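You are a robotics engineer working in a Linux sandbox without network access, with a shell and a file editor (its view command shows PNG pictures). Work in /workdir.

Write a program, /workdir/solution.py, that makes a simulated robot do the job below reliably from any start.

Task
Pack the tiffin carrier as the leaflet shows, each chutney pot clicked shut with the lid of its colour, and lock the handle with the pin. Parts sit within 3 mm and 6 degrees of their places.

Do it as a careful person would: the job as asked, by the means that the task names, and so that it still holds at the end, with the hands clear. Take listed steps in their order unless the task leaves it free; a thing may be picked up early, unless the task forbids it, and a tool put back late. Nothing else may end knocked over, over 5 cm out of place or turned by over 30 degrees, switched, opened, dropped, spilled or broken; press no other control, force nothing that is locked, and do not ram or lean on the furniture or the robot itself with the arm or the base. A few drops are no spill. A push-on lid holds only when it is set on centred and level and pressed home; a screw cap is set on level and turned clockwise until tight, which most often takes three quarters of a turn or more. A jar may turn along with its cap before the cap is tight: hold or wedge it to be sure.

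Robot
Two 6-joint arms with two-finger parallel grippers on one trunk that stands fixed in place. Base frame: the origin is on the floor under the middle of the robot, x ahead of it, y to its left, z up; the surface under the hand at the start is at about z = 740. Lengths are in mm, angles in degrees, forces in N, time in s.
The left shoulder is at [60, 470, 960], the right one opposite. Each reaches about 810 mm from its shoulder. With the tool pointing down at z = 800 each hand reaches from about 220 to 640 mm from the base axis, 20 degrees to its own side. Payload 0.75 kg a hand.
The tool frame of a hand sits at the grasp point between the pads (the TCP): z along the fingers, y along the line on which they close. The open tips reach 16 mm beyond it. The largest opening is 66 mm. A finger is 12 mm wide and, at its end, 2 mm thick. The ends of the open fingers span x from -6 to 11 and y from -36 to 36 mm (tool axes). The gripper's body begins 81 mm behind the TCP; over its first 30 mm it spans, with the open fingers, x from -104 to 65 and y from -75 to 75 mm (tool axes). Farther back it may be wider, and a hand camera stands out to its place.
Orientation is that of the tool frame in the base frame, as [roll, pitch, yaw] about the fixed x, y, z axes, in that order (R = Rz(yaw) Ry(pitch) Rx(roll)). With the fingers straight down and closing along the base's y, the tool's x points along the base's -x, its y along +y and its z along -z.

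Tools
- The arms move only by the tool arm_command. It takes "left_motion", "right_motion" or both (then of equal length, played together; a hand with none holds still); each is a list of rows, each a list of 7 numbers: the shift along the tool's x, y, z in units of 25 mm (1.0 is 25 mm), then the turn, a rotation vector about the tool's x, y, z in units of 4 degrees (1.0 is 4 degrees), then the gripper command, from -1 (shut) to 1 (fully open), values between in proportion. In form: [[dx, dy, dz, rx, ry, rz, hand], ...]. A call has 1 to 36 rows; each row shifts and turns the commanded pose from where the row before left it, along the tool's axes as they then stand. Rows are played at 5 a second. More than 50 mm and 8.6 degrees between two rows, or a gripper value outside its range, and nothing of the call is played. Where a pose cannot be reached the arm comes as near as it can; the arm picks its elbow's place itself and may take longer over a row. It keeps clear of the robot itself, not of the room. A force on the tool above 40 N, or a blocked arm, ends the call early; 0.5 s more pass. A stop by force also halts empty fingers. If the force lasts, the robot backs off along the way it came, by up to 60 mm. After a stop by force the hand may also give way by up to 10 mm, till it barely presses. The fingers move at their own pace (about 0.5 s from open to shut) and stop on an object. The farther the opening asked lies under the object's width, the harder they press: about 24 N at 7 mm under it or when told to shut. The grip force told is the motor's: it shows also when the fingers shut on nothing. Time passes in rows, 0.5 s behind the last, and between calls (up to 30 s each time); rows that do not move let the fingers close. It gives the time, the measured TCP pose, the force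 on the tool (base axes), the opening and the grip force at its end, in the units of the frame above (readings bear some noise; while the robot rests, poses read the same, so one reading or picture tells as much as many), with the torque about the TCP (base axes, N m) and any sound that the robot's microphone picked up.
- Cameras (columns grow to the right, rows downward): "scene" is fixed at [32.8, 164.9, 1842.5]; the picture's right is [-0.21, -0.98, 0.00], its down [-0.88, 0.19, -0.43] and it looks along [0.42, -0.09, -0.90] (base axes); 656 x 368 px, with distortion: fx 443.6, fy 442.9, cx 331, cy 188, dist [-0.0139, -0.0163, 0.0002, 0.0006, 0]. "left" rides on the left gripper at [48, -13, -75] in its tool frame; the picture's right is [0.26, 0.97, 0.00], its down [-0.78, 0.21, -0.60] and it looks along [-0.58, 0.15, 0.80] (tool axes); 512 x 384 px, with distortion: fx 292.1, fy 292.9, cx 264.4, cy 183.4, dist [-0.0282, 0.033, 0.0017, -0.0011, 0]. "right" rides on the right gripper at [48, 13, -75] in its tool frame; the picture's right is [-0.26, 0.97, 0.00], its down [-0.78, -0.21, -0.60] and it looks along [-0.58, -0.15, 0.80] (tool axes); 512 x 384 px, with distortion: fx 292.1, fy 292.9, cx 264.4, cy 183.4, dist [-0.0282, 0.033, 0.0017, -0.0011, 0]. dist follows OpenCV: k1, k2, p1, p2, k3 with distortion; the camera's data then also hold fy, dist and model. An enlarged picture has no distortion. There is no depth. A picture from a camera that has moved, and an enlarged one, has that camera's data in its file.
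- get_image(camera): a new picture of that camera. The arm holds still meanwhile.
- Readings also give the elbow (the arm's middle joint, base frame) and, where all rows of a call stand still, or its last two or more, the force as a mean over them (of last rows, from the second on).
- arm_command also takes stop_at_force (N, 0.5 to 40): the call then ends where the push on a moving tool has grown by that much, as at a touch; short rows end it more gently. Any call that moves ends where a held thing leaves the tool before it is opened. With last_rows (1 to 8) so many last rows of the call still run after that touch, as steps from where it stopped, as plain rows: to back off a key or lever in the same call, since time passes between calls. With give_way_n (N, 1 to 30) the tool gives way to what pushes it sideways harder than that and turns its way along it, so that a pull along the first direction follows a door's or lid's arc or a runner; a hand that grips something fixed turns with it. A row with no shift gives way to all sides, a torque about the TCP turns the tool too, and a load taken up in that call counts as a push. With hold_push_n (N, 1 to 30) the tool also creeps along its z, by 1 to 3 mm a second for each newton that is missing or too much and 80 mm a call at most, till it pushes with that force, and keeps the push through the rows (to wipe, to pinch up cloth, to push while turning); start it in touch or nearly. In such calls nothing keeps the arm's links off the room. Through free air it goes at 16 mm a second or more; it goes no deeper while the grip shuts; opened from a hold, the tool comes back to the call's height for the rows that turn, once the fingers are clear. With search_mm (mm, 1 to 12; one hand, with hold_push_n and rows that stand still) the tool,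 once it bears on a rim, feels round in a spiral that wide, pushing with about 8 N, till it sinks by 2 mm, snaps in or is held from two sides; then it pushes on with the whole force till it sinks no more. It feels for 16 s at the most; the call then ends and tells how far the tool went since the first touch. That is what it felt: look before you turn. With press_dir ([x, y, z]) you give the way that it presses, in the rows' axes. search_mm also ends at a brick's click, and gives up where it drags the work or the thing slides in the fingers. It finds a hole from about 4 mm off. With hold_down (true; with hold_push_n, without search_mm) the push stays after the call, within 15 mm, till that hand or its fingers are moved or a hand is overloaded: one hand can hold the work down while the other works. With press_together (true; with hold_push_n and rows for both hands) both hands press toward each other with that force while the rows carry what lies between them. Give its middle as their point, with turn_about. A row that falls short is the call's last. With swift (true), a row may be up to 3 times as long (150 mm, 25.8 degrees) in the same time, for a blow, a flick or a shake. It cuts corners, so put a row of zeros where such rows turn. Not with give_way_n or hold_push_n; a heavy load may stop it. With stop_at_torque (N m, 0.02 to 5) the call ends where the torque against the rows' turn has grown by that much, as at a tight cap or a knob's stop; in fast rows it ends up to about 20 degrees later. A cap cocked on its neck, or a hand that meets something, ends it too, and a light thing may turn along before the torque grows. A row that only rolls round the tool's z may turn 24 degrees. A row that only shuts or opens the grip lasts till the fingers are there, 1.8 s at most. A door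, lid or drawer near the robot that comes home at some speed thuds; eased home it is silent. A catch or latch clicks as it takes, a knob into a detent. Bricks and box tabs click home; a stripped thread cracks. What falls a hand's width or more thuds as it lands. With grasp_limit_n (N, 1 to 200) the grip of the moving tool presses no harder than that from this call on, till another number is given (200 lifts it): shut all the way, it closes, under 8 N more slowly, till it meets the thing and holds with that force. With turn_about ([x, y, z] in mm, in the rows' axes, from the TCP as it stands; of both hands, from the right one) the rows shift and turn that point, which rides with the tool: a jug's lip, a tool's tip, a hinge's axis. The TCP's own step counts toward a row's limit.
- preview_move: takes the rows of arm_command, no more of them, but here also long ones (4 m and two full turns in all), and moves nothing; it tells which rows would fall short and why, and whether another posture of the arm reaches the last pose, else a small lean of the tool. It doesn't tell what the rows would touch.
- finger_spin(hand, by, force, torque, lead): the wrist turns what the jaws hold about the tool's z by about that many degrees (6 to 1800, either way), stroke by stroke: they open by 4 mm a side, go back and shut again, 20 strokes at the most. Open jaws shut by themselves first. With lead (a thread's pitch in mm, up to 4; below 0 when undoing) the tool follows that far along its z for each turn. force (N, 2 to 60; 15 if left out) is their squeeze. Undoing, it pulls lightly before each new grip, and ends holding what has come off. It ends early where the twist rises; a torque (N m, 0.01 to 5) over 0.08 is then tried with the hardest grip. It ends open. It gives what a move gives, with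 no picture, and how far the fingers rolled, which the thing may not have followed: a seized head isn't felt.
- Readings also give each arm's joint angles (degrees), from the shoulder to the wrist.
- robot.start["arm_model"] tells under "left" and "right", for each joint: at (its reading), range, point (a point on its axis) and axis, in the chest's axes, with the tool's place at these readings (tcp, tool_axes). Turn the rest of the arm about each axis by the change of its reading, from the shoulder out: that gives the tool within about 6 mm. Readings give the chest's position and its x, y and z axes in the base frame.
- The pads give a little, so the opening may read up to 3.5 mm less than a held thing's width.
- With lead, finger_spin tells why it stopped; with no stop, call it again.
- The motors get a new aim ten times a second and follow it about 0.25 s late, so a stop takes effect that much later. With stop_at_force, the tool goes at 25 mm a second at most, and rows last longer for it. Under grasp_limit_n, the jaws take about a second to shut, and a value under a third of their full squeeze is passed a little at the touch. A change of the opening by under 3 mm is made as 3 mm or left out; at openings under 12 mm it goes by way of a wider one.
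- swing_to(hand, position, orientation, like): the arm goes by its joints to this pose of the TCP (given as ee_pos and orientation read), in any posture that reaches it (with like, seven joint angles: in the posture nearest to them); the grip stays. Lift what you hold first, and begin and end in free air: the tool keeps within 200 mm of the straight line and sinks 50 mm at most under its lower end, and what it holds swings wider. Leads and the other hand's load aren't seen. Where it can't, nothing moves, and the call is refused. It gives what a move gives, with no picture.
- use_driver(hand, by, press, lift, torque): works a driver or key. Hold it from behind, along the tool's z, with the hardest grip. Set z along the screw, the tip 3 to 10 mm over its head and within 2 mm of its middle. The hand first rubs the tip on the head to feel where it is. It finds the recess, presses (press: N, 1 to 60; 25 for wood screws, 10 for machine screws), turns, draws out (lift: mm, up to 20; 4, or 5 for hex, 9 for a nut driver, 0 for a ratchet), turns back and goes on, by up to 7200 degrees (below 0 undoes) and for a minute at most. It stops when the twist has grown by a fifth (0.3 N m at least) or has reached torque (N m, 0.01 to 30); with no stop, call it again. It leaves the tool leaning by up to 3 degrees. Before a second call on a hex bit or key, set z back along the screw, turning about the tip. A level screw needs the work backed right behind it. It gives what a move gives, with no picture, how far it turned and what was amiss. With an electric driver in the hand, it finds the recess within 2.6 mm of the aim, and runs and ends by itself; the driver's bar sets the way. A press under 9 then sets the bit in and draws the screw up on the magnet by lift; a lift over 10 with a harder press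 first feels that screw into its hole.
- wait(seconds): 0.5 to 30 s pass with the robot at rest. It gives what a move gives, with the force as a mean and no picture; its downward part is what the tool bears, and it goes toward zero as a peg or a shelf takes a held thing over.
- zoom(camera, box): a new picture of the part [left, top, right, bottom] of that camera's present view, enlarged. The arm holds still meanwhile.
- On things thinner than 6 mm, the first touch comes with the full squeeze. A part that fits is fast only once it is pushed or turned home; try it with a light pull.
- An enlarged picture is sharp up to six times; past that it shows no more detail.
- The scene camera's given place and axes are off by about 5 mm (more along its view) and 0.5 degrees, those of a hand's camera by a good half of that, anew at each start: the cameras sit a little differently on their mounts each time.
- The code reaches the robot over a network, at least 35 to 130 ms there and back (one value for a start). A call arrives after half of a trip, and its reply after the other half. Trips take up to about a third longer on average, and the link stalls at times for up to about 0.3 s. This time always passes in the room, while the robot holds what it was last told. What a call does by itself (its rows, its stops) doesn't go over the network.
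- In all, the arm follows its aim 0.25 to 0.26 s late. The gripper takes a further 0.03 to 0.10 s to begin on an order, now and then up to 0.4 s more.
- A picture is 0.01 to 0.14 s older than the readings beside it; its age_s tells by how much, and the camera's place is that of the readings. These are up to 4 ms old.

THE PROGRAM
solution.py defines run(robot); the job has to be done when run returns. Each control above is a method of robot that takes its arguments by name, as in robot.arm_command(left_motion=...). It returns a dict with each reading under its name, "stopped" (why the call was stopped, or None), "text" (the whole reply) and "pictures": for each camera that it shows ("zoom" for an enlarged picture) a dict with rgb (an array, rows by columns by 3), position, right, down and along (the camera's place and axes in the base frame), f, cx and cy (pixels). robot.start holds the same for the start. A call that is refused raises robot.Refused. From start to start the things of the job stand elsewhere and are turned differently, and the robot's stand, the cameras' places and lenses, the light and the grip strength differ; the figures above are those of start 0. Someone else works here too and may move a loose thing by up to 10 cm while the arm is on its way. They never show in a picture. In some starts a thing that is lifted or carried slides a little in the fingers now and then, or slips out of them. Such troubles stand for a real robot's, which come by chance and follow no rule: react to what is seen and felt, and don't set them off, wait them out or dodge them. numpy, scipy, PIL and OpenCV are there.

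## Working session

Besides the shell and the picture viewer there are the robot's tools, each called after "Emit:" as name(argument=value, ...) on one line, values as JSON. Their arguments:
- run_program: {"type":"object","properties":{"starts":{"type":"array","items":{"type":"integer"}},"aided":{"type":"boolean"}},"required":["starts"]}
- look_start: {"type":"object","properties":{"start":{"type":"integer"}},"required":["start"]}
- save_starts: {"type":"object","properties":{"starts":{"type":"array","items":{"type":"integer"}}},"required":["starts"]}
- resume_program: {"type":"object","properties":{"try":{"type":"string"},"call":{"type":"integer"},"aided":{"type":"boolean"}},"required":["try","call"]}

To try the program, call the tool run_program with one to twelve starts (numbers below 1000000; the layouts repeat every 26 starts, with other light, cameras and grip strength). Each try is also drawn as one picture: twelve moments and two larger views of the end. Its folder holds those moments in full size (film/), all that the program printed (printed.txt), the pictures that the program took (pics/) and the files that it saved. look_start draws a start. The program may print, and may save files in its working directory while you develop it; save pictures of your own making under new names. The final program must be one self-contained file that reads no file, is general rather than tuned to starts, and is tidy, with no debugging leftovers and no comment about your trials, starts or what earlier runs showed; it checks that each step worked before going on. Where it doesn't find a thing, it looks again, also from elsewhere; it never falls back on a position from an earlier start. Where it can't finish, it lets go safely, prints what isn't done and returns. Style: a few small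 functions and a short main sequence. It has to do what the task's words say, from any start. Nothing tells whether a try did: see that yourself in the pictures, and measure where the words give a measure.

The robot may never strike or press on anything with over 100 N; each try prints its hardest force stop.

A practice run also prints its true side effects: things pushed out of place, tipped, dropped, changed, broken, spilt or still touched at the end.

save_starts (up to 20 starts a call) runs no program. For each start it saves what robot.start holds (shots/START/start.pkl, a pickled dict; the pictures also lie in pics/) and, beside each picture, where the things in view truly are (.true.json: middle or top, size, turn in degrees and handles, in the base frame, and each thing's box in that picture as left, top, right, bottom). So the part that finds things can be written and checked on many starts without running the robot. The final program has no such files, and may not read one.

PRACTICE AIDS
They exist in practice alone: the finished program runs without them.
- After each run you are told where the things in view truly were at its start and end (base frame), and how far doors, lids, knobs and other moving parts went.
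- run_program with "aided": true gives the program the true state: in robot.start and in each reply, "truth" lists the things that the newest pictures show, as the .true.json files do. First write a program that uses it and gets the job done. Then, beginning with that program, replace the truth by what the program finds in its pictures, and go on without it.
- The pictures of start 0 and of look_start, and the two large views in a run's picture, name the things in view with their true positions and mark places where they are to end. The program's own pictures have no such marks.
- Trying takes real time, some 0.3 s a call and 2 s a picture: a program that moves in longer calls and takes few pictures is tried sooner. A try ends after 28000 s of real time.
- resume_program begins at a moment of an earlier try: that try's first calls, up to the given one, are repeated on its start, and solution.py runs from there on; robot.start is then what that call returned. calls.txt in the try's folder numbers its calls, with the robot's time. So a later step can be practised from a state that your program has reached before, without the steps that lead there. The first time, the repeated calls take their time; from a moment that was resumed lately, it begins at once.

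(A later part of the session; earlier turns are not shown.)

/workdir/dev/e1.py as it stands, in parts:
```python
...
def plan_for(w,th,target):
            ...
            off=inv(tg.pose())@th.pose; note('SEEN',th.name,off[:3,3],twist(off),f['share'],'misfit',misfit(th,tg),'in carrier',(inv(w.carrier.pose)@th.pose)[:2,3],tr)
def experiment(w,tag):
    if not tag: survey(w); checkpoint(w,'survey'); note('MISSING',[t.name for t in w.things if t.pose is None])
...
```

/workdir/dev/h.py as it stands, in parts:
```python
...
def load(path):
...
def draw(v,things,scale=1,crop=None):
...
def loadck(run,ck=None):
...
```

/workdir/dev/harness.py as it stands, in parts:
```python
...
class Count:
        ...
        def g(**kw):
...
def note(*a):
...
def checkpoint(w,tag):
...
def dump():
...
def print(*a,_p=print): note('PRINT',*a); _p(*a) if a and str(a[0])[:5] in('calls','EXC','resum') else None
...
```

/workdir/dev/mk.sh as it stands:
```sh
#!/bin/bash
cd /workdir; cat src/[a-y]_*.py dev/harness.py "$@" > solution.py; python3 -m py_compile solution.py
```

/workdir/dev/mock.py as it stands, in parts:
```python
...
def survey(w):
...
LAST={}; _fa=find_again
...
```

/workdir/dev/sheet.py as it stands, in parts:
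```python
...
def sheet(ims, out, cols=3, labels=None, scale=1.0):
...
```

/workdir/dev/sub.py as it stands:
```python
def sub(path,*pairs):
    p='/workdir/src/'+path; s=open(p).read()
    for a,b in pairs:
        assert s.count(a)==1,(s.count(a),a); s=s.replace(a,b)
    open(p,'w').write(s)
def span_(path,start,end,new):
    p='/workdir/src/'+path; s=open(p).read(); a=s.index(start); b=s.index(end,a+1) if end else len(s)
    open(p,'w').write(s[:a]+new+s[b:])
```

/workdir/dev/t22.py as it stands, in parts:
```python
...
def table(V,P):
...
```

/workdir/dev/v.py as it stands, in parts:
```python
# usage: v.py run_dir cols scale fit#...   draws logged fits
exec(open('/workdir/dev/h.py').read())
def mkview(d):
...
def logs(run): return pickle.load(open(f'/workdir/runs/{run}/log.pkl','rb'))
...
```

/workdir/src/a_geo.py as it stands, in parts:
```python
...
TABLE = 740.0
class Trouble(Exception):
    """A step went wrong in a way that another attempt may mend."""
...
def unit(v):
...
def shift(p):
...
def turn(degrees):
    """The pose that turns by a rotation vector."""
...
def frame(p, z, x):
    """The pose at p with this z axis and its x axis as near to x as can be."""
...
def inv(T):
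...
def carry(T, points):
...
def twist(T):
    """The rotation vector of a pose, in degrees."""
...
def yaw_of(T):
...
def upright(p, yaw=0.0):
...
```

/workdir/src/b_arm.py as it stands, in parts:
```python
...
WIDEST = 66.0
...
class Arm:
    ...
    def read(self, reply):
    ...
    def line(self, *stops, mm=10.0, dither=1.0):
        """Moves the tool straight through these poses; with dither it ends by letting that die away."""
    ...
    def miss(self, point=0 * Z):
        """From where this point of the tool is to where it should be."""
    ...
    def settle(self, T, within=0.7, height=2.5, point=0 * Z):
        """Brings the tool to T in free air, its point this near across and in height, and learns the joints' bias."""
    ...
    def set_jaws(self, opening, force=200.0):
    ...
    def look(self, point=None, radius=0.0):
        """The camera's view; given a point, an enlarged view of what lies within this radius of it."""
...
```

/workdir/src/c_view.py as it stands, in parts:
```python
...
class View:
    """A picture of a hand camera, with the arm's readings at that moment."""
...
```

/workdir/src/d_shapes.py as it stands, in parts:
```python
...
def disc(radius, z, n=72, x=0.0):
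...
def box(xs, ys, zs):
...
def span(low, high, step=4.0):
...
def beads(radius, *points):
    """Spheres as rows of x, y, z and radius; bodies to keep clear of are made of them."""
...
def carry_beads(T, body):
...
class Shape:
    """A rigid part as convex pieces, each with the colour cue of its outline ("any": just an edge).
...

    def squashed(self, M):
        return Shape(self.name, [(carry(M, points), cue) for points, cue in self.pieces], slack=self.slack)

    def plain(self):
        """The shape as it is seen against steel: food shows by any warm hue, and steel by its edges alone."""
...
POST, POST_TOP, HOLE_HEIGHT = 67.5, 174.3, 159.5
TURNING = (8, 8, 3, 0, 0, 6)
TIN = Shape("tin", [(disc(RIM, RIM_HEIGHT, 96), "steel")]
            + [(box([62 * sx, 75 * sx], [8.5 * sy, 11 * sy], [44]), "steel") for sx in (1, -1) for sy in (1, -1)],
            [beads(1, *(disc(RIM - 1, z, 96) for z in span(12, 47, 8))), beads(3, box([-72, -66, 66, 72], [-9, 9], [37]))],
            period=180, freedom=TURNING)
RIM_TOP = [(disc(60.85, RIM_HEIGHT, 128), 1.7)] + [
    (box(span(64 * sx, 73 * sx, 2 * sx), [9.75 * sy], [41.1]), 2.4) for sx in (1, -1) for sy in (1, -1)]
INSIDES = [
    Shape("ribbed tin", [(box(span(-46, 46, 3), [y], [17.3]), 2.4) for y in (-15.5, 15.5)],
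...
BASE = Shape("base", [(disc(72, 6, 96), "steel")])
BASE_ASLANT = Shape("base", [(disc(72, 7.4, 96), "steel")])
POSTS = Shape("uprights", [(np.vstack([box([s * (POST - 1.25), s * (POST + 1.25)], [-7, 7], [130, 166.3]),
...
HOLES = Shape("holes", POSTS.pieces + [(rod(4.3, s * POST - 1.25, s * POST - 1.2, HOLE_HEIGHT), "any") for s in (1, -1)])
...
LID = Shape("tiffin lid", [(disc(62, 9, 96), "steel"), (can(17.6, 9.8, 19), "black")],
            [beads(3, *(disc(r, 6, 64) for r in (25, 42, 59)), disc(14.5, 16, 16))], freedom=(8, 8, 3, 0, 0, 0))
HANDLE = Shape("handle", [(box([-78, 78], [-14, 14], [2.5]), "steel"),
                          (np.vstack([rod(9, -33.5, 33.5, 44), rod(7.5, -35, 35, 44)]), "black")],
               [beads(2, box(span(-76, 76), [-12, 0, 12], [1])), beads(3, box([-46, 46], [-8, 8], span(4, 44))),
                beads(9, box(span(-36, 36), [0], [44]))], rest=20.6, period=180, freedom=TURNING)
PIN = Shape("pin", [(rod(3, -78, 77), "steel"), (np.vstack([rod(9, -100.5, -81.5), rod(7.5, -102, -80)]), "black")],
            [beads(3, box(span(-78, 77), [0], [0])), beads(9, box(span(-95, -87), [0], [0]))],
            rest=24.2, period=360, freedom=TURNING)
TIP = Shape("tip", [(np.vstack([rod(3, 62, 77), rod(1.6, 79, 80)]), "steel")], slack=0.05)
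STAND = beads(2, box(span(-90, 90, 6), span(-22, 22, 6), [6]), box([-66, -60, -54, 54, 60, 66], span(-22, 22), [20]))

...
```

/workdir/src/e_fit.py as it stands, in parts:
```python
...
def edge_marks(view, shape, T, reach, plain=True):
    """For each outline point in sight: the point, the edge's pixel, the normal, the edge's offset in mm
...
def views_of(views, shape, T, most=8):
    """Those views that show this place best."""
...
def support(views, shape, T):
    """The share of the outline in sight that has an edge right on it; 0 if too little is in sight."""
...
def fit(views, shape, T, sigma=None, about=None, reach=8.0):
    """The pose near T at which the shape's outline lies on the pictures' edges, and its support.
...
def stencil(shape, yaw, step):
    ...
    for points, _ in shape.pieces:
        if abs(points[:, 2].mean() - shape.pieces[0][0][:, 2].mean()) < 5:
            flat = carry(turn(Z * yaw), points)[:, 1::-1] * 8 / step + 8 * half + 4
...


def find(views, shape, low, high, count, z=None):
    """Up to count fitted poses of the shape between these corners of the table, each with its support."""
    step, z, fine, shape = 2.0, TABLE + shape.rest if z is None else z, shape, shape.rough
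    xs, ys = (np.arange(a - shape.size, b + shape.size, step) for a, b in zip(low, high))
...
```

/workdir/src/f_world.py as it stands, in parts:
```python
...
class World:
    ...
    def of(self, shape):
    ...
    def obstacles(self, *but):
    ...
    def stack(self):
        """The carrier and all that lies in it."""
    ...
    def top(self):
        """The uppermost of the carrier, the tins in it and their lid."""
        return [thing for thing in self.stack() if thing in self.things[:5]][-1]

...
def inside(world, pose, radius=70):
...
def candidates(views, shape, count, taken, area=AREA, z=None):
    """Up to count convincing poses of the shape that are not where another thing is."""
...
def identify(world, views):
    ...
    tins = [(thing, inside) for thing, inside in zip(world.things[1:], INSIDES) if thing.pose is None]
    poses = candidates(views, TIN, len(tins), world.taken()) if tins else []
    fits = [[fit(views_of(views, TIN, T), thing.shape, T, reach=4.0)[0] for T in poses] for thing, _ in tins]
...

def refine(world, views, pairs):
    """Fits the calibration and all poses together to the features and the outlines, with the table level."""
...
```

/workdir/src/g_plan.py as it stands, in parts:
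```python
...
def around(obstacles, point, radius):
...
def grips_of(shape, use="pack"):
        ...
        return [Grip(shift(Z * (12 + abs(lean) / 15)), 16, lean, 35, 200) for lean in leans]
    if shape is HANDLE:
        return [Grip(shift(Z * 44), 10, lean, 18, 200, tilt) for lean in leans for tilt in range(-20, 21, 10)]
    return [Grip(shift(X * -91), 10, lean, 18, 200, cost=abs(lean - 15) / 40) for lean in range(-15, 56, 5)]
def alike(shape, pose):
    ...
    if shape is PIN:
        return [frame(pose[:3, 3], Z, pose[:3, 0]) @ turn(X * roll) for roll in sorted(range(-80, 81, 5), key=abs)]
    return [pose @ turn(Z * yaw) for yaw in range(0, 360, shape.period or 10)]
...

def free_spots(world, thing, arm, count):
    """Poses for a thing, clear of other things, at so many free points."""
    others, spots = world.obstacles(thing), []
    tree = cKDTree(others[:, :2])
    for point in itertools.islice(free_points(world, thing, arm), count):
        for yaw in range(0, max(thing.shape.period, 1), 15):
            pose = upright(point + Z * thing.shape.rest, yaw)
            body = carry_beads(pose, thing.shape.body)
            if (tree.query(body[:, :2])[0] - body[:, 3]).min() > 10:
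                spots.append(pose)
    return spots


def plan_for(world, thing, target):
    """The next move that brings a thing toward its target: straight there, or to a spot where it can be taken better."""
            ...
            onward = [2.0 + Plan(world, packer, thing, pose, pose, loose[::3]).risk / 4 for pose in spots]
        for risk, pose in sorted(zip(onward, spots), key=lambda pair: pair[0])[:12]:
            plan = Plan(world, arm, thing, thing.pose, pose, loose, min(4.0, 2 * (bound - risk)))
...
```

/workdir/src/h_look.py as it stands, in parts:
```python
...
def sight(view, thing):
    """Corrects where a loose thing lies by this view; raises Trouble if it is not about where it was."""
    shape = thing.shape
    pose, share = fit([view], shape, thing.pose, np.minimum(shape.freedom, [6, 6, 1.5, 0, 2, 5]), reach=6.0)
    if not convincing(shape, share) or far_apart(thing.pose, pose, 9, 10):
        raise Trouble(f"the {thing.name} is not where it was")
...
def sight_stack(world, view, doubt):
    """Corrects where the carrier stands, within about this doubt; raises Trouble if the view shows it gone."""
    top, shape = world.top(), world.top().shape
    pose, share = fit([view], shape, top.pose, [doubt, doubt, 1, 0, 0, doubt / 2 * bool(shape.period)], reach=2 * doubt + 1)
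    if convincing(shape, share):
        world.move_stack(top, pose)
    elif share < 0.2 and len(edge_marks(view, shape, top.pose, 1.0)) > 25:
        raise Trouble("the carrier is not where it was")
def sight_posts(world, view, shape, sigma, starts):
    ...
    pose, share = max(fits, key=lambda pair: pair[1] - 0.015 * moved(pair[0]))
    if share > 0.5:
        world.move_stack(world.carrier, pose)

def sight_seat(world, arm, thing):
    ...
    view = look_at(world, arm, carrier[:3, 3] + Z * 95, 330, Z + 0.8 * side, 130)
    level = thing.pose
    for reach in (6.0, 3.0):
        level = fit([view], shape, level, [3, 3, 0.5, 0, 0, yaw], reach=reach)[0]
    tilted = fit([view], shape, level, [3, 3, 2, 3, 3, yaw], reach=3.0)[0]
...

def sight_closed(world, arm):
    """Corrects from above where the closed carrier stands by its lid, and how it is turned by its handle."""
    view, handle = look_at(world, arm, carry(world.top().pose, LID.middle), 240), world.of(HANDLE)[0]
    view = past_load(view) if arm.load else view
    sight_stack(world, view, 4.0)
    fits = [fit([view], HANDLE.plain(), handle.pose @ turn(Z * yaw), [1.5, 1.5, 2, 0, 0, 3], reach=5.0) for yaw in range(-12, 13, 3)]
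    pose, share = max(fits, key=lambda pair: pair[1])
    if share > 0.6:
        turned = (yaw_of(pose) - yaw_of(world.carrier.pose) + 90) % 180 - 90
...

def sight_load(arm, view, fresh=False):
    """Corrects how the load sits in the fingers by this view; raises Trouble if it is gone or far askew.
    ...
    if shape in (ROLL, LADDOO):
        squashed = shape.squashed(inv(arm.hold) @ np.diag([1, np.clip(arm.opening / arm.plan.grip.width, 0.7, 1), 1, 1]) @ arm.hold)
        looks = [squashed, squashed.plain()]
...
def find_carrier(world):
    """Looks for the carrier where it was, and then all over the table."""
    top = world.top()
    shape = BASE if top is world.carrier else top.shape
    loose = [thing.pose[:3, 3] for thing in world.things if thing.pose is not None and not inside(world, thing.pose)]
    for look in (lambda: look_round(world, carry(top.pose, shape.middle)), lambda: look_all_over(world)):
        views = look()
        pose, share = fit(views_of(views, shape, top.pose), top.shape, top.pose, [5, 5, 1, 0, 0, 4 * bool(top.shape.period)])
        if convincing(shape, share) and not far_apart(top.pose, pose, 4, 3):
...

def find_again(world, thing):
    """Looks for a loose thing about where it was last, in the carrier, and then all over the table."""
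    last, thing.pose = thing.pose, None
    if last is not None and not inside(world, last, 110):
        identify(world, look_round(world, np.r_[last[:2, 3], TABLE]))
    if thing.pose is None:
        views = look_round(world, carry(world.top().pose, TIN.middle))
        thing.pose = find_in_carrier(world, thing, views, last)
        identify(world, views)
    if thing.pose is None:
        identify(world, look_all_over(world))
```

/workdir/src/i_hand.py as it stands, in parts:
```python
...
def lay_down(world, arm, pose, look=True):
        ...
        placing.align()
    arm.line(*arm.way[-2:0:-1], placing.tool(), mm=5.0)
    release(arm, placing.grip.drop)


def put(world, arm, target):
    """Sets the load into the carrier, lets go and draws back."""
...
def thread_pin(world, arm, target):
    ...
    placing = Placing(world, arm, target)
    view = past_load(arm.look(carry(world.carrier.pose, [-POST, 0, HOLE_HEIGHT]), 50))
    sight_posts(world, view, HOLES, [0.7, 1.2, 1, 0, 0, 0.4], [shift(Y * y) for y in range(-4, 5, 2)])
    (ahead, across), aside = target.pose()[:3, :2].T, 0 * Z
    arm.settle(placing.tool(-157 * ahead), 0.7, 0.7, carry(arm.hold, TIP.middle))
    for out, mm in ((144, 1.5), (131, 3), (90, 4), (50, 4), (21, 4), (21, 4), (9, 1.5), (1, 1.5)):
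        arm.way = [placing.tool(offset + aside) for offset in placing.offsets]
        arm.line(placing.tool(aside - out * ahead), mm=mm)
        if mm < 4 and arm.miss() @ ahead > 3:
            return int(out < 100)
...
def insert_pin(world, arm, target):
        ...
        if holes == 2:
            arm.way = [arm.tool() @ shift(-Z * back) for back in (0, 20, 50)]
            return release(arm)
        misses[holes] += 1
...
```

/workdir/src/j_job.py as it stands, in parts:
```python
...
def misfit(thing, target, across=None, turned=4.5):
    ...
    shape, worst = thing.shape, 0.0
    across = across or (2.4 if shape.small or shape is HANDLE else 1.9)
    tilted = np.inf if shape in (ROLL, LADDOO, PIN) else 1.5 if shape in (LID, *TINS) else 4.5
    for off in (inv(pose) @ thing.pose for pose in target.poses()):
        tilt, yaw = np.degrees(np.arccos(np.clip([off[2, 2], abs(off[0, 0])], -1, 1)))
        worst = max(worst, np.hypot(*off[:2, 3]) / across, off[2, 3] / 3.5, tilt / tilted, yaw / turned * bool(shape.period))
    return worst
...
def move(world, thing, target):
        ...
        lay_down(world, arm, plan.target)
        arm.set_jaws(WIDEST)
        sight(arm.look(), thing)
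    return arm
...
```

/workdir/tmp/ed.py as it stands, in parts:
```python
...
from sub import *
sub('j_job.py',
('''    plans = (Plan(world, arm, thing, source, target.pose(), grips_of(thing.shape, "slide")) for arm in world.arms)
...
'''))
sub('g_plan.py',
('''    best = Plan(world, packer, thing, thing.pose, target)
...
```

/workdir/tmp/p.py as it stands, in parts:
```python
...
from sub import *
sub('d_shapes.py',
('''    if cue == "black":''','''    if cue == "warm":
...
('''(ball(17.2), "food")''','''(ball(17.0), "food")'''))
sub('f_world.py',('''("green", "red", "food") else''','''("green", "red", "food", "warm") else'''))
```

View /workdir/tmp/a.png

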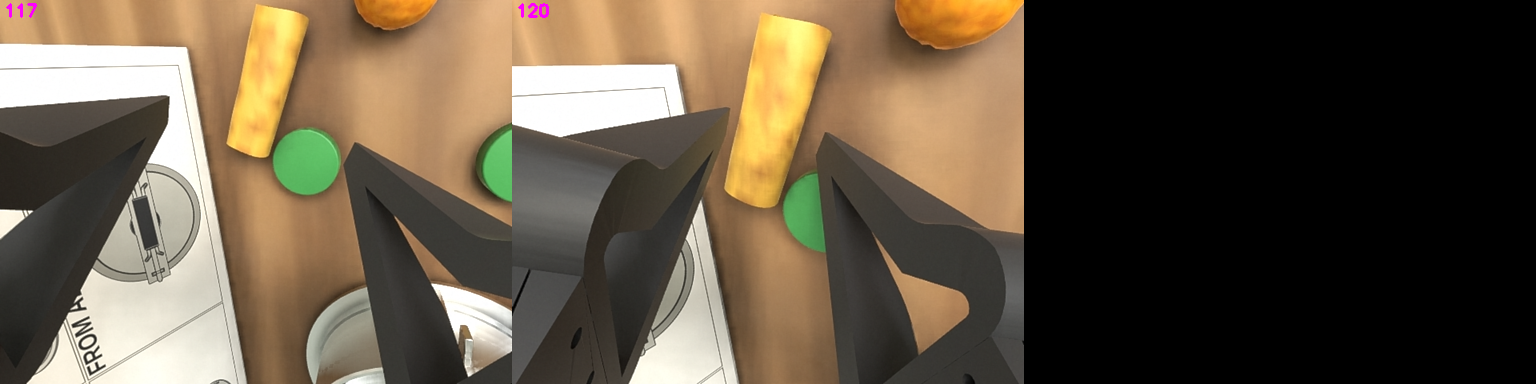

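```bash
cd /workdir; python3 - <<'E'
import sys; sys.path.insert(0,'/workdir/dev')
from sub import *
sub('d_shapes.py',
('disc(72, 7.4, 96)','disc(72, 8.8, 96)'),
('box([-78, 78], [-14, 14], [2.5]), "steel"','box([-78, 78], [-14, 14], [0, 2.5]), "steel"'),
('[beads(2, box(span(-76, 76), [-12, 0, 12], [1])), beads(3, box([-46, 46], [-8, 8], span(4, 44))),\n                beads(9, box(span(-36, 36), [0], [44]))], rest=20.6, period=180, freedom=TURNING)',
 '[beads(2, box(span(-76, 76), [-12, 0, 12], [1])), beads(3, box([-46, 46], [-8, 8], span(4, 44))),\n                beads(9, box(span(-36, 36), [0], [44]))], period=180, freedom=TURNING)\n'
 'CLOSED = Shape("closed carrier", [(disc(62, -10, 96), "steel")] + HANDLE.plain().pieces, period=180, freedom=TURNING)'),
('rest=24.2, period=360','rest=9, period=360'),
('151.4','151.0'),
('HANDLE = Shape(','KNOB = Shape("knob", LID.pieces[1:])\nHANDLE = Shape('),
('''    def squashed(self, M):
        return Shape(self.name, [(carry(M, points), cue) for points, cue in self.pieces], slack=self.slack)''',
'''    def mapped(self, M, **traits):
        """The shape as it is after this turn or squash."""
        return Shape(self.name, [(carry(M, points), cue) for points, cue in self.pieces], slack=self.slack, **traits)'''),
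('STAND = beads(','ON_STAND = {HANDLE: 20.0, PIN: 24.2}\nFALLEN = {HANDLE: [shift(Z * z) for z in (0, 10, 20)] + [shift(Z * z) @ turn(X * 90) for z in (13, 23, 33)],\n          PIN: [shift(Z * z) for z in (6, 15, 24)]}\nSTAND = beads('),
)
sub('e_fit.py',
('TABLE + shape.rest if z is None else z','TABLE + ON_STAND.get(shape, shape.rest) if z is None else z'),
('.mean()) < 5:','.mean()) < 15:'))
sub('d_shapes.py',('INSIDES = [','ANY_TIN = Shape("tin", RIM_TOP, period=180, freedom=TURNING, rough=TIN)\nINSIDES = ['))
sub('f_world.py',
('poses = candidates(views, TIN, len(tins)','poses = candidates(views, ANY_TIN, len(tins)'),
('''        """The uppermost of the carrier, the tins in it and their lid."""
        return [thing for thing in self.stack() if thing in self.things[:5]][-1]''',
'''        """The uppermost of the carrier, the tins in it, their lid and, once it is in place, the handle."""
        return [thing for thing in self.stack() if thing in self.things[:5] or (thing.shape is HANDLE and thing.packed)][-1]'''),
('def refine(','''def find_fallen(views, shape):
    """The pose of the handle or the pin, which may have dropped off its stand or toppled, or None."""
    options = []
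    for lie in FALLEN[shape]:
        lying = shape.mapped(lie, period=360, freedom=(8, 8, 6, 8, 5, 8))
        options += [T @ lie for T in candidates(views, lying, 1, [])]
    merits = [min(support(views_of(views, shape, T), Shape("piece", [piece], slack=0.3), T) for piece in shape.pieces) for T in options]
    return options[np.argmax(merits)] if max(merits, default=0) > 0.45 else None


def refine('''))
sub('g_plan.py',
('    if shape is HANDLE:\n','''    if shape is HANDLE and use == "shift":
        return [Grip(shift(Z * 44), 12, lean, 18, 200, tilt, 1) for lean in (-15, 0, 15) for tilt in range(-90, 91, 10)]
    if shape is HANDLE:
'''),
('frame(pose[:3, 3], Z, pose[:3, 0]) @ turn(X * roll)','frame(pose[:3, 3], Z - pose[2, 0] * pose[:3, 0], pose[:3, 0]) @ turn(X * roll)'))
sub('h_look.py',
('shape.squashed(','shape.mapped('),
('''    shape = thing.shape
    pose, share = fit([view], shape, thing.pose, np.minimum(shape.freedom, [6, 6, 1.5, 0, 2, 5]), reach=6.0)
''','''    shape, level = thing.shape, upright(thing.pose[:3, 3], yaw_of(thing.pose))
    pose, share = fit([view], shape, thing.pose, np.minimum(shape.freedom, [6, 6, 1.5, 0, 2, 5]), level, reach=6.0)
'''),
('''    top, shape = world.top(), world.top().shape
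''','''    top = world.top()
    shape = CLOSED if top.shape is HANDLE else top.shape
'''),
('''    level = thing.pose
    for reach in (6.0, 3.0):
        level = fit([view], shape, level,''','''    level = thing.pose
    for reach in (6.0, 3.0):
        level = fit([view], KNOB if shape is LID else shape, level,'''),
('if share > 0.5:\n            tips','if share > 0.35:\n            tips'),
('''    top = world.top()
    shape = BASE if top is world.carrier else top.shape
''','''    top = world.top()
    whole = CLOSED if top.shape is HANDLE else top.shape
    shape = BASE if top is world.carrier else whole
'''),
('fit(views_of(views, shape, top.pose), top.shape, top.pose, [5, 5, 1, 0, 0, 4 * bool(top.shape.period)])','fit(views_of(views, shape, top.pose), whole, top.pose, [5, 5, 1, 0, 0, 4 * bool(whole.period)])'),
)
span_('h_look.py','def sight_closed','def sight_load','''def sight_closed(world, arm):
    """Corrects from above where the closed carrier stands and how it is turned."""
    view = look_at(world, arm, carry(world.top().pose, CLOSED.middle), 240)
    for doubt in (6.0, 2.0):
        sight_stack(world, past_load(view) if arm.load else view, doubt)


''')
span_('h_look.py','def find_again',None,'''def find_again(world, thing):
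    """Looks for a loose thing about where it was last, in the carrier, and then all over the table."""
    def search(views):
        if thing.shape in FALLEN:
            thing.pose = find_fallen(views, thing.shape)
        else:
            identify(world, views)

    last, thing.pose = thing.pose, None
    if last is not None and not inside(world, last, 110):
        search(look_round(world, np.r_[last[:2, 3], TABLE]))
    if thing.pose is None:
        views = look_round(world, carry(world.top().pose, TIN.middle))
        thing.pose = find_in_carrier(world, thing, views, last)
        if thing.pose is None:
            search(views)
    if thing.pose is None:
        search(look_all_over(world))
''')
sub('i_hand.py',
('''    view = past_load(arm.look(carry(world.carrier.pose, [-POST, 0, HOLE_HEIGHT]), 50))
    sight_posts(world, view, HOLES, [0.7, 1.2, 1, 0, 0, 0.4], [shift(Y * y) for y in range(-4, 5, 2)])
    (ahead, across), aside = target.pose()[:3, :2].T, 0 * Z
    arm.settle(placing.tool(-157 * ahead), 0.7, 0.7, carry(arm.hold, TIP.middle))
''','''    (ahead, across), aside, tip = target.pose()[:3, :2].T, 0 * Z, carry(arm.hold, TIP.middle)
    arm.settle(placing.tool(-168 * ahead), 1.5, 1.5, tip)
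    view = past_load(arm.look(carry(world.carrier.pose, [-POST, 0, HOLE_HEIGHT]), 50))
    sight_posts(world, view, HOLES, [0.7, 1.2, 1, 0, 0, 0.4], [shift(Y * y) for y in range(-4, 5, 2)])
    arm.settle(placing.tool(-163 * ahead + 0.5 * Z), 0.7, 0.7, tip)
'''),
('(9, 1.5), (1, 1.5))','(9, 1.5), (-0.5, 1.5))'),
('if mm < 4 and arm.miss() @ ahead > 3:','if mm < 4 and arm.miss() @ ahead > (3 if out > 0 else 5):'))
sub('j_job.py',
('''    across = across or (2.4 if shape.small or shape is HANDLE else 1.9)
''','''    across = across or (np.array([2.6, 4.0]) if shape is PIN else 2.4 if shape.small or shape is HANDLE else 1.9)
'''),
('np.hypot(*off[:2, 3]) / across','np.hypot(*off[:2, 3] / across)'))
E
cat > dev/t84.py <<'E'
exec(open('/workdir/dev/v.py').read().split('\nif __name__')[0])
for r in ['029_start79','029_start80','029_start81','029_start82','029_start87','029_start90']:
    F=logs(r)['fits']; by={}
    for f in F:
        if f['name']=='handle' and list(f['sigma'])==[1.5,1.5,2,0,0,3]: by.setdefault(f['n'],[]).append(f)
    out=[]
    for n,fs in list(by.items())[:7]:
        b=max(fs,key=lambda f:f['share']); v=mkview(b['views'][0]); T0=fs[4]['T0']; T=T0@shift([2,-3,0])@turn(Z*5)
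        for d in (6,2): T,s=fit([v],CLOSED,T,[d,d,1,0,0,d/2],reach=2*d+1)
        d=inv(b['T'])@T
        out.append(f"{s:.2f} d {d[0,3]:.1f} {d[1,3]:.1f} {twist(d)[2]:.1f}")
    print(r[-2:],' | '.join(out))
    # pin inspections and grazing views
    out=[]
    for k,f in enumerate(F):
        if f['name']=='tiffin lid' and by and f['n']>min(by) and f['sigma'][0] in (3.0,2.0):
            v=mkview(f['views'][0]); h=[g for g in F[:k] if g['name']=='handle' and g['about'] is None]; h=max([g for g in h if g['n']==h[-1]['n']],key=lambda g:g['share'])
            T0=upright([*f['T0'][:2,3],f['T0'][2,3]+19],yaw_of(h['T'])); d=f['sigma'][0]
            T,s=fit([v],CLOSED,T0,[d,d,1,0,0,d/2],reach=2*d+1)
            p=[g for g in F[k:k+40] if g['n']==f['n'] and g['name']=='pin']
            o=(inv(T)@p[-1]['T'])[:2,3] if p else None
            out.append(f"{f['share']:.2f}>{s:.2f}"+(f" pin {o*np.sign(T[:3,0]@p[-1]['T'][:3,0])}" if p else ''))
    print('    ',' | '.join(out[:9]))
E
python3 dev/t84.py
```

```text
79 0.45 d 0.7 0.4 0.1 | 0.53 d 1.7 0.0 -0.5 | 0.54 d 2.1 -0.2 -0.0 | 0.51 d 1.4 0.3 -0.6 | 0.57 d 1.5 0.4 0.3 | 0.46 d 1.3 -0.0 0.6 | 0.45 d 0.7 0.3 0.2
     0.38>0.38 pin [-4.13 -0.79] | 0.09>0.14 | 0.05>0.15 | 0.07>0.12 | 0.65>0.72 pin [-4.12 -0.83] | 0.07>0.12 | 0.63>0.73 pin [-4.32 -0.8 ] | 0.07>0.13 | 0.64>0.73 pin [-4.22 -0.61]
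80 0.87 d -0.2 0.2 -0.2 | 0.82 d -0.0 1.0 -1.5 | 0.80 d 0.4 0.5 -0.7 | 0.77 d 0.2 0.3 -0.5 | 0.73 d 0.7 0.4 -0.5 | 0.80 d 0.3 0.3 -0.1
     0.53>0.56 pin [-1.53  0.49]
81 0.68 d 0.3 -0.2 0.1 | 0.74 d 0.6 -0.4 0.3 | 0.69 d 0.2 -0.2 0.1 | 0.69 d 1.1 -0.2 0.1 | 0.71 d 1.2 -0.2 0.1
     0.50>0.68 pin [ 1.88 -1.33] | 0.16>0.24 | 0.75>0.70 pin [-13.24   8.44] | 0.14>0.17
82 0.68 d 0.2 -0.5 -0.2 | 0.58 d 1.5 -1.0 -0.3 | 0.60 d -0.2 0.0 -0.0 | 0.62 d 0.2 0.1 -0.2 | 0.67 d 0.4 -0.1 -0.1 | 0.64 d -0.3 -0.0 -0.0 | 0.60 d -0.2 0.1 -0.1
     0.43>0.56 pin [-2.43  0.67] | 0.17>0.20 | 0.16>0.17 | 0.13>0.16 | 0.11>0.20 | 0.13>0.17 | 0.11>0.14 | 0.14>0.16 | 0.16>0.17
87 0.58 d 0.1 -0.4 0.2 | 0.59 d 0.0 -0.5 0.6 | 0.49 d 0.0 0.1 -0.5 | 0.67 d 0.9 -0.3 0.6
     0.44>0.66 pin [-1.24  0.59]
90 0.71 d -0.1 0.6 0.4 | 0.79 d 0.4 0.1 0.0 | 0.72 d -0.5 0.3 0.5 | 0.70 d -0.4 0.3 0.4 | 0.71 d 0.0 0.2 0.3 | 0.72 d -0.5 0.4 0.4
     0.51>0.68 pin [-1.25 -0.48] | 0.14>0.21 | 0.17>0.26 | 0.21>0.25 | 0.04>0.46 | 0.76>0.82 pin [-0.57  0.12] | 0.19>0.29 | 0.21>0.27 | 0.03>0.33
```

```bash
cd /workdir; cat > dev/t85.py <<'E'
exec(open('/workdir/dev/v.py').read().split('\nif __name__')[0])
ims=[]
for r,ks in [('029_start79',[575,578,588]),('029_start82',[1649,1652,1662])]:
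    F=logs(r)['fits']
    for k in ks:
        f=F[k]; v=mkview(f['views'][0]); h=[g for g in F[:k] if g['name']=='handle' and g['about'] is None]; h=max([g for g in h if g['n']==h[-1]['n']],key=lambda g:g['share'])
        T0=upright([*f['T0'][:2,3],f['T0'][2,3]+19],yaw_of(h['T'])); d=f['sigma'][0]
        T,s=fit([v],CLOSED,T0,[d,d,1,0,0,d/2],reach=2*d+1); ims.append(draw(v,[(CLOSED,T)]))
sheet(ims,'/workdir/tmp/a.png',3)
E
python3 dev/t85.py
```

```text
(no output)
```

View /workdir/tmp/a.png

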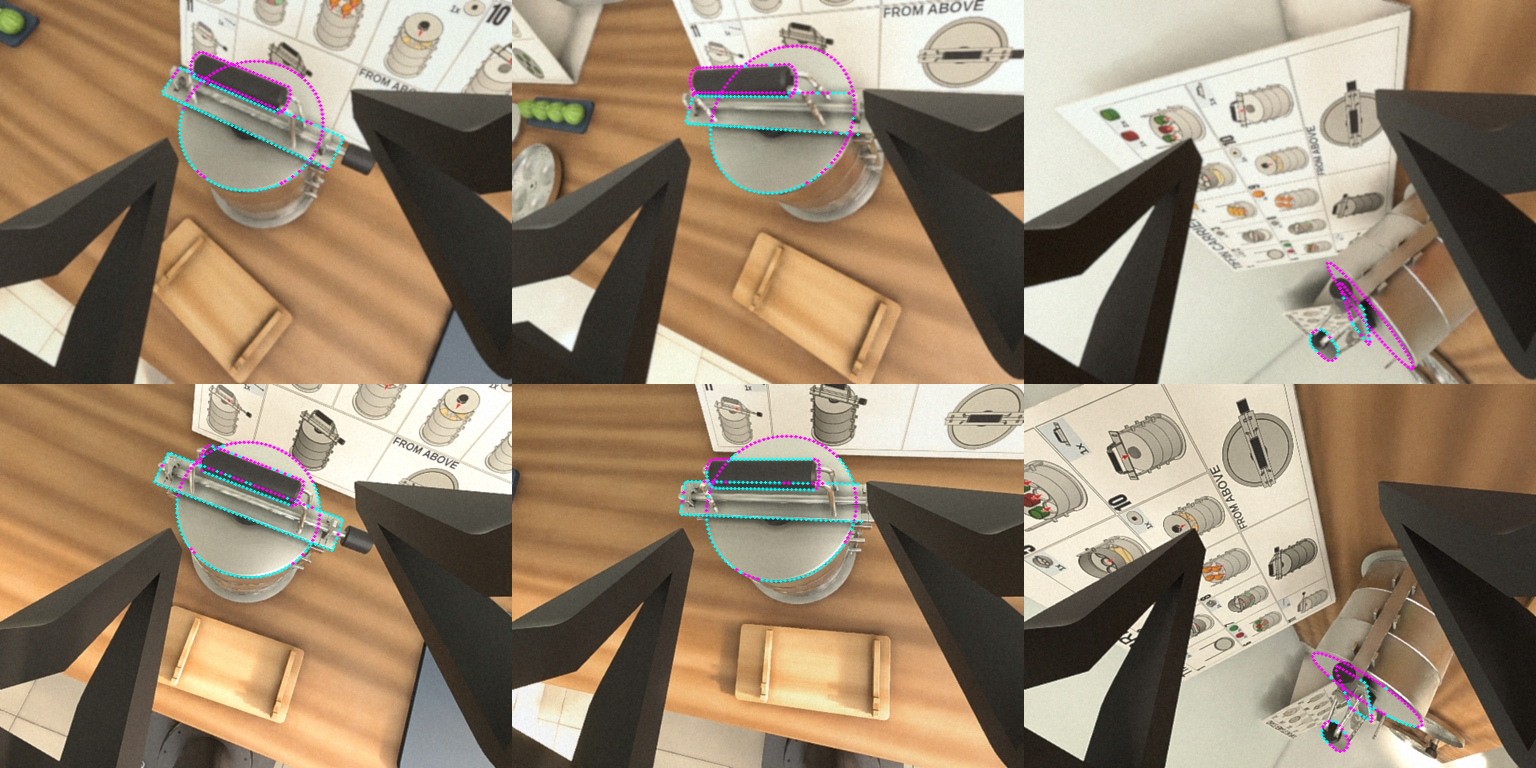

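```bash
cd /workdir; python3 - <<'E'
import sys; sys.path.insert(0,'/workdir/dev')
from sub import *
sub('h_look.py',('''    elif share < 0.2 and len(edge_marks(view, shape, top.pose, 1.0)) > 25:''','''    elif share < 0.2 and len(edge_marks(view, shape, top.pose, 1.0)) > 25 and unit(view.eye - top.pose[:3, 3])[2] > 0.6:'''))
E
cat >> dev/h.py <<'E'
def views_at(run,w,a,b):
    M=pickle.load(open(f'/workdir/runs/{run}/log.pkl','rb'))['moves']
    fs=sorted(glob.glob(f'/workdir/runs/{run}/pics/*_zoom.png'),key=lambda f:int(f.split('/')[-1].split('_')[0]))
    zs=[int(l.split()[0]) for l in open(f'/workdir/runs/{run}/calls.txt') if 'zoom' in l]; V=[]
    for f,z in zip(fs,zs[len(zs)-len(fs):]):
        if a<=z<=b:
            m=[m for m in M if m['n']<z][-1]; arm=w.arms[m['side']<0]; arm.q=m['q']; arm.opening=66.; j=json.load(open(f[:-3]+'json'))
            V.append(View(arm,dict(rgb=np.ascontiguousarray(cv2.imread(f)[:,:,::-1]),f=j['f'],cx=j['cx'],cy=j['cy'])))
    return V
E
cat > dev/t86.py <<'E'
exec(open('/workdir/dev/v.py').read().split('\nif __name__')[0])
r='029_start86'; w=loadck(r,906); V=views_at(r,w,920,929); print(len(V))
out=[]
for sh in (HANDLE,PIN):
    t=time.time()
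    for lie in FALLEN[sh]:
        lying=sh.mapped(lie,period=360,freedom=(8,8,6,8,5,8))
        for T in candidates(V,lying,1,[]):
            T=T@lie; print(sh.name,lie[2,3],carry(T,sh.middle),T[:3,2],[round(float(support(V,Shape('p',[p],slack=.3),T)),2) for p in sh.pieces])
    print(time.time()-t); out.append((sh,find_fallen(V,sh)))
sheet([draw(v,[o for o in out if o[1] is not None]) for v in V],'/workdir/tmp/a.png',3)
h=w.of(HANDLE)[0]; h.pose=out[0][1]; tg=list(leaflet(w))[-2][1].pose()
t=time.time(); p=plan_for(w,h,tg); print(time.time()-t,p.risk,p.arm.name)
if p.grip: print(p.grip.pose[:3,2],(p.source@p.grip.pose)[:3,2],p.target[:3,3],yaw_of(p.target))
E
python3 dev/t86.py
```

```text
Traceback (most recent call last):
  File "/workdir/dev/t86.py", line 2, in <module>
    r='029_start86'; w=loadck(r,906); V=views_at(r,w,920,929); print(len(V))
                       ~~~~~~^^^^^^^
  File "<string>", line 59, in loadck
FileNotFoundError: [Errno 2] No such file or directory: '/workdir/runs/029_start86/ck_0906.pkl'
```

View /workdir/tmp/a.png

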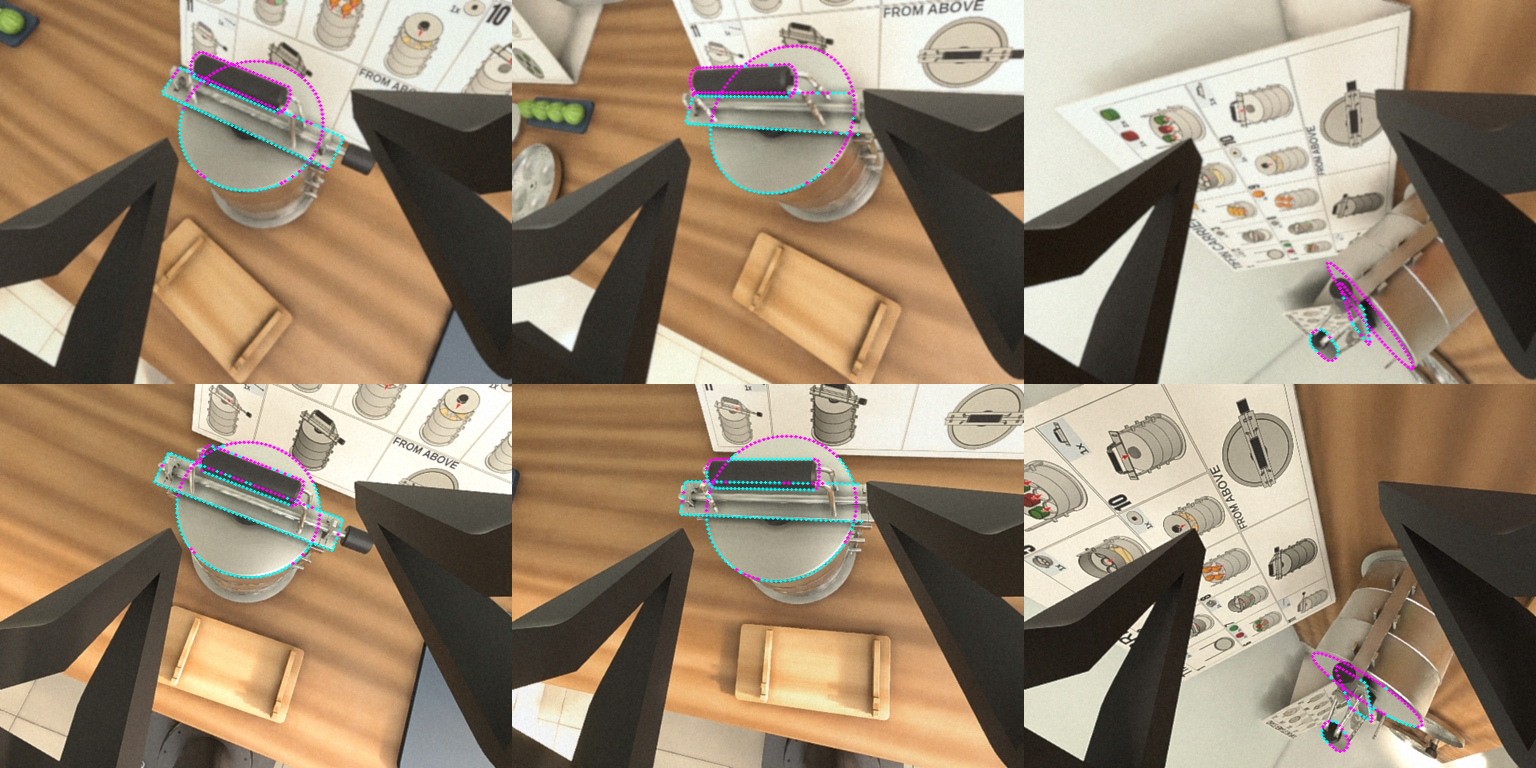

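```bash
cd /workdir; sed -i 's/loadck(r,906)/loadck(r,907)/' dev/t86.py; python3 dev/t86.py
```

```text
3
handle 13.0 [299.01 212.41 774.85] [-0.99 -0.1  -0.02] [0.53, 0.72]
handle 33.0 [298.9  209.69 776.11] [-0.99 -0.11 -0.05] [0.66, 0.76]
10.64431381225586
pin 15.0 [294.49 213.03 763.87] [ 0.08 -0.    1.  ] [0.77, 0.86]
pin 24.0 [294.47 213.26 764.02] [0.06 0.   1.  ] [0.78, 0.85]
7.622823715209961
1.836754560470581 4.0 left
```

```bash
cd /workdir; cat >> dev/t86.py <<'E'
pickle.dump(out[0][1],open('/workdir/tmp/h86.pkl','wb'))
E
python3 dev/t86.py >/dev/null; cat > dev/t87.py <<'E'
exec(open('/workdir/dev/v.py').read().split('\nif __name__')[0])
w=loadck('029_start86',907); h=w.of(HANDLE)[0]; h.pose=pickle.load(open('/workdir/tmp/h86.pkl','rb')); tg=list(leaflet(w))[-2][1].pose()
for arm in w.arms:
    spots=free_spots(w,h,arm,8); print(arm.name,len(spots),{tuple(s[:2,3]) for s in spots})
    for g in grips_of(HANDLE,'shift'):
        tilt=np.degrees(np.arctan2(g.pose[1,2],-g.pose[2,2])); lean=np.degrees(np.arcsin(g.pose[0,2]))
        if abs(lean)>1 or tilt<15: continue
        a=rate(w,arm,h,g,h.pose,around(w.obstacles(h),h.pose[:3,3],250),True)[0]
        b=min([rate(w,arm,h,g,s,around(w.obstacles(h),s[:3,3],250),False)[0] for s in spots[::2]],default=9)
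        c=rate(w,arm,h,g,tg,around(w.obstacles(h),tg[:3,3],250),False)[0]
        print(f'  tilt {tilt:.0f} pick {a:.2f} place {b:.2f} carrier {c:.2f}')
E
python3 dev/t87.py
```

```text
left 96 {(np.float64(344.0), np.float64(496.0)), (np.float64(344.0), np.float64(526.0)), (np.float64(338.0), np.float64(622.0)), (np.float64(356.0), np.float64(412.0)), (np.float64(344.0), np.float64(466.0)), (np.float64(344.0), np.float64(556.0)), (np.float64(338.0), np.float64(592.0)), (np.float64(344.0), np.float64(436.0))}
  tilt 20 pick 2.50 place 0.02 carrier 0.02
  tilt 30 pick 2.50 place 0.03 carrier 0.02
  tilt 40 pick 2.50 place 0.03 carrier 0.03
  tilt 50 pick 2.50 place 0.03 carrier 0.06
  tilt 60 pick 2.50 place 0.03 carrier 0.10
  tilt 70 pick 2.50 place 0.28 carrier 0.14
  tilt 80 pick 2.50 place 2.50 carrier 2.50
  tilt 90 pick 0.08 place 2.50 carrier 2.50
right 59 {(np.float64(416.0), np.float64(58.0)), (np.float64(386.0), np.float64(52.0)), (np.float64(356.0), np.float64(52.0)), (np.float64(452.0), np.float64(70.0)), (np.float64(512.0), np.float64(70.0)), (np.float64(326.0), np.float64(52.0)), (np.float64(482.0), np.float64(70.0))}
  tilt 20 pick 2.50 place 0.03 carrier 2.50
  tilt 30 pick 2.50 place 0.03 carrier 2.50
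  tilt 40 pick 2.50 place 0.04 carrier 2.50
  tilt 50 pick 2.50 place 0.05 carrier 2.50
  tilt 60 pick 2.50 place 0.07 carrier 2.50
  tilt 70 pick 2.50 place 0.38 carrier 2.50
  tilt 80 pick 2.50 place 2.50 carrier 2.50
  tilt 90 pick 2.50 place 2.50 carrier 2.50
```

```bash
cd /workdir; python3 - <<'E'
import sys; sys.path.insert(0,'/workdir/dev')
from sub import *
span_('g_plan.py','def free_spots','def plan_for','''def free_spots(world, thing, arm, count):
    """Poses for a thing, clear of other things, at so many free points. A toppled handle is stood up nearly and let rock."""
    others, spots, shape = world.obstacles(thing), [], thing.shape
    tree, toppled = cKDTree(others[:, :2]), shape is HANDLE and thing.pose[2, 2] < 0.5
    for point in itertools.islice(free_points(world, thing, arm), count):
        for yaw in range(0, 360, 30) if toppled else range(0, max(shape.period, 1), 15):
            pose = upright(point + Z * (shape.rest + 4.5 * toppled), yaw) @ turn(X * 18 * toppled)
            body = carry_beads(pose, shape.body)
            if (tree.query(body[:, :2])[0] - body[:, 3]).min() > 10:
                spots.append(pose)
    return spots


''')
sub('g_plan.py',('key=lambda pair: pair[0])[:12]:','key=lambda pair: pair[0])[:12 if thing.shape.small else None]:'),
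('for tilt in range(-90, 91, 10)]','for tilt in range(-90, 91, 5)]'))
sub('i_hand.py',('''    arm.line(*arm.way[-2:0:-1], placing.tool(), mm=5.0)
    release(arm, placing.grip.drop)
''','''    arm.line(*arm.way[-2:0:-1], placing.tool(), mm=5.0)
    back = -25 * placing.tool()[:3, 2]
    arm.way = [placing.tool(offset) for offset in (0 * Z, back, back + 20 * Z)]
    release(arm, placing.grip.drop)
'''),
('''            arm.way = [arm.tool() @ shift(-Z * back) for back in (0, 20, 50)]
''','''            arm.way = [arm.tool() @ shift(-Z * back) for back in (0, 20, 50)]
'''))
sub('j_job.py',('''        arm.set_jaws(WIDEST)
        sight(arm.look(), thing)''','''        thing.pose = upright([*thing.pose[:2, 3], TABLE + shape.rest], yaw_of(thing.pose))
        arm.set_jaws(WIDEST)
        sight(arm.look(), thing)'''))
E
python3 dev/t86.py | tail -2;  cat dev/mock.py | head -60
```

```text
14.574895858764648 0.7632530191388154 left
[ 0.   -0.98 -0.17] [ 0.22  0.03 -0.98] [338.  622.  744.5] 59.99999999999999
# smoke test: ideal arms, blind fits; argv: layout, chance of trouble
exec(open('/workdir/dev/h.py').read())
st,chance=int(sys.argv[1]),float(sys.argv[2]); rng=np.random.default_rng(int(sys.argv[3]) if len(sys.argv)>3 else 0)
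class Fake:
    class Refused(Exception): pass
    def __init__(s):
        s.start=pickle.load(open('/workdir/shots/0/start.pkl','rb')); s.r={k:v for k,v in s.start.items() if k!='pictures'}; s.T={}; s.n=0; s.rows=0
    def put(s,h,T):
        a=W.arms[h=='right']; s.T[h]=T; q=inverse(T)
        assert np.isfinite(q).all()
        M=forward(q+sag(q)); s.r[h+'_ee_pos']=M[:3,3]+a.shoulder; s.r[h+'_orientation']=Rotation.from_matrix(M[:3,:3]).as_euler('xyz',degrees=True); s.r['stopped']=None; s.n+=1
        s.r['text']='heard: snap' if sys._getframe(3).f_code.co_name=='press' else ''
        return dict(s.r)
    def swing_to(s,hand,position,like,orientation):
        T=shift(position-W.arms[hand=='right'].shoulder); T[:3,:3]=Rotation.from_euler('xyz',orientation,degrees=True).as_matrix(); return s.put(hand,T)
    def arm_command(s,left_motion=None,right_motion=None,**o):
        h='left' if left_motion else 'right'; T=s.T[h]; rows=left_motion or right_motion; assert len(rows)<=36; s.rows+=len(rows)+2.5
        for r in np.array(rows):
            if np.linalg.norm(r[:3])*25>50 or np.linalg.norm(r[3:6])*4>8.6: print('REFUSED',r); raise s.Refused('row')
            T=T@shift(r[:3]*25)@turn(r[3:6]*4)
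        s.r[h+'_opening']=max((r[6]+1)*33,30); out=s.put(h,T)
        if W.arms[h=='right'].load and rng.random()<chance/3: out['stopped']='slip'
        return out
    def zoom(s,camera,box): s.n+=1; return dict(pictures=dict(zoom=dict(rgb=np.zeros((384,512,3),np.uint8),f=292.,cx=256,cy=192)))
R=Fake(); W0=layout(st); _World=World
def World(r):
    global W; W=_World(r); return W
def survey(w):
    restore(w,state(W0))
    for a in w.arms: a.resync(); a.travel(a.mirrored(PARK))
_fit=fit
def fit(views,shape,T,*a,**k):
    _fit(views[:1],shape,T,*a,**k) if rng.random()<0.1 else 0
    return T,(0.0 if rng.random()<chance else 1.0)
LAST={}; _fa=find_again
def find_again(w,th): LAST[th]=th.pose if th.pose is not None else LAST[th]; _fa(w,th)
def identify(w,views):
    for t,p in LAST.items():
        if t.pose is None: t.pose=upright([*p[:2,3],TABLE+t.shape.rest],yaw_of(p)) if not inside(w,p) else t.home
likeness=lambda c,cue,_l=likeness: _l(c,cue) if c.ndim>2 or len(c)!=104 else (np.arange(104)>50)*1.0
t=time.time(); run(R); print(R.n,'calls',R.rows/5,'s',time.time()-t)
```

```bash
cd /workdir; cat > dev/e4.py <<'E'
exec(open('/workdir/dev/e1.py').read().split('def experiment')[0]) if False else None
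E
python3 - <<'E'
s=open('/workdir/dev/e1.py').read().split('def experiment')[0]
s+='''
class Enough(Exception): pass
DROPS=[]
def drop(w,arm,tg):
    th=arm.load; th.troubles=0
    if not DROPS: lay_down(w,arm,th.home); raise Enough()
    dx,dy,dz=DROPS.pop(0); note('DROP',th.name,dx,dy,dz)
    try: arm.line(shift([dx,dy,dz])@arm.tool(),dither=0)
    except Trouble: pass
    arm.set_jaws(26); arm.set_jaws(0,10); arm.way=[]; raise Trouble('dropped')
put=insert_pin=drop
sight_closed=lambda w,a: None
def experiment(w,tag):
    survey(w); checkpoint(w,'survey'); WATCH[0]=True
    rng=np.random.default_rng(int(abs(w.carrier.pose[0,3])*10))
    steps=list(leaflet(w))[-2:]
    for shape,tg in steps[::-1]:
        DROPS[:]=[(float(rng.uniform(10,45)),float(rng.uniform(-20,20)),float(z)) for z in (rng.uniform(-5,10),rng.uniform(20,80))]
        try: pack(w,shape,tg)
        except Enough: note('RECOVERED',shape.name)
        except Trouble as e: note('FAILED',e)
        dump()
    for a in w.arms: park(w,a)
'''
open('/workdir/dev/e4.py','w').write(s)
p='/workdir/dev/mock.py'; s=open(p).read()
s=s.replace("likeness=lambda c","def find_fallen(views,shape): t=W.of(shape)[0]; return t.home if t.home is not None else LAST[t]\nlikeness=lambda c"); open(p,'w').write(s)
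E
export OMP_NUM_THREADS=1 OPENBLAS_NUM_THREADS=1; (python3 dev/mock.py 3 0.0 > tmp/m1.txt 2>&1 &); python3 dev/mock.py 6 0.02 1 2>&1 | tail -8; sleep 5; tail -5 tmp/m1.txt; dev/mk.sh dev/e4.py
```

```text
the left arm stopped: slip
the left arm stopped: slip
the laddoo is not to be seen in its place
The carrier is packed and its handle is locked.
956 calls 2486.5 s 112.18394684791565
The carrier is packed and its handle is locked.
746 calls 1995.9 s 94.3543438911438
```

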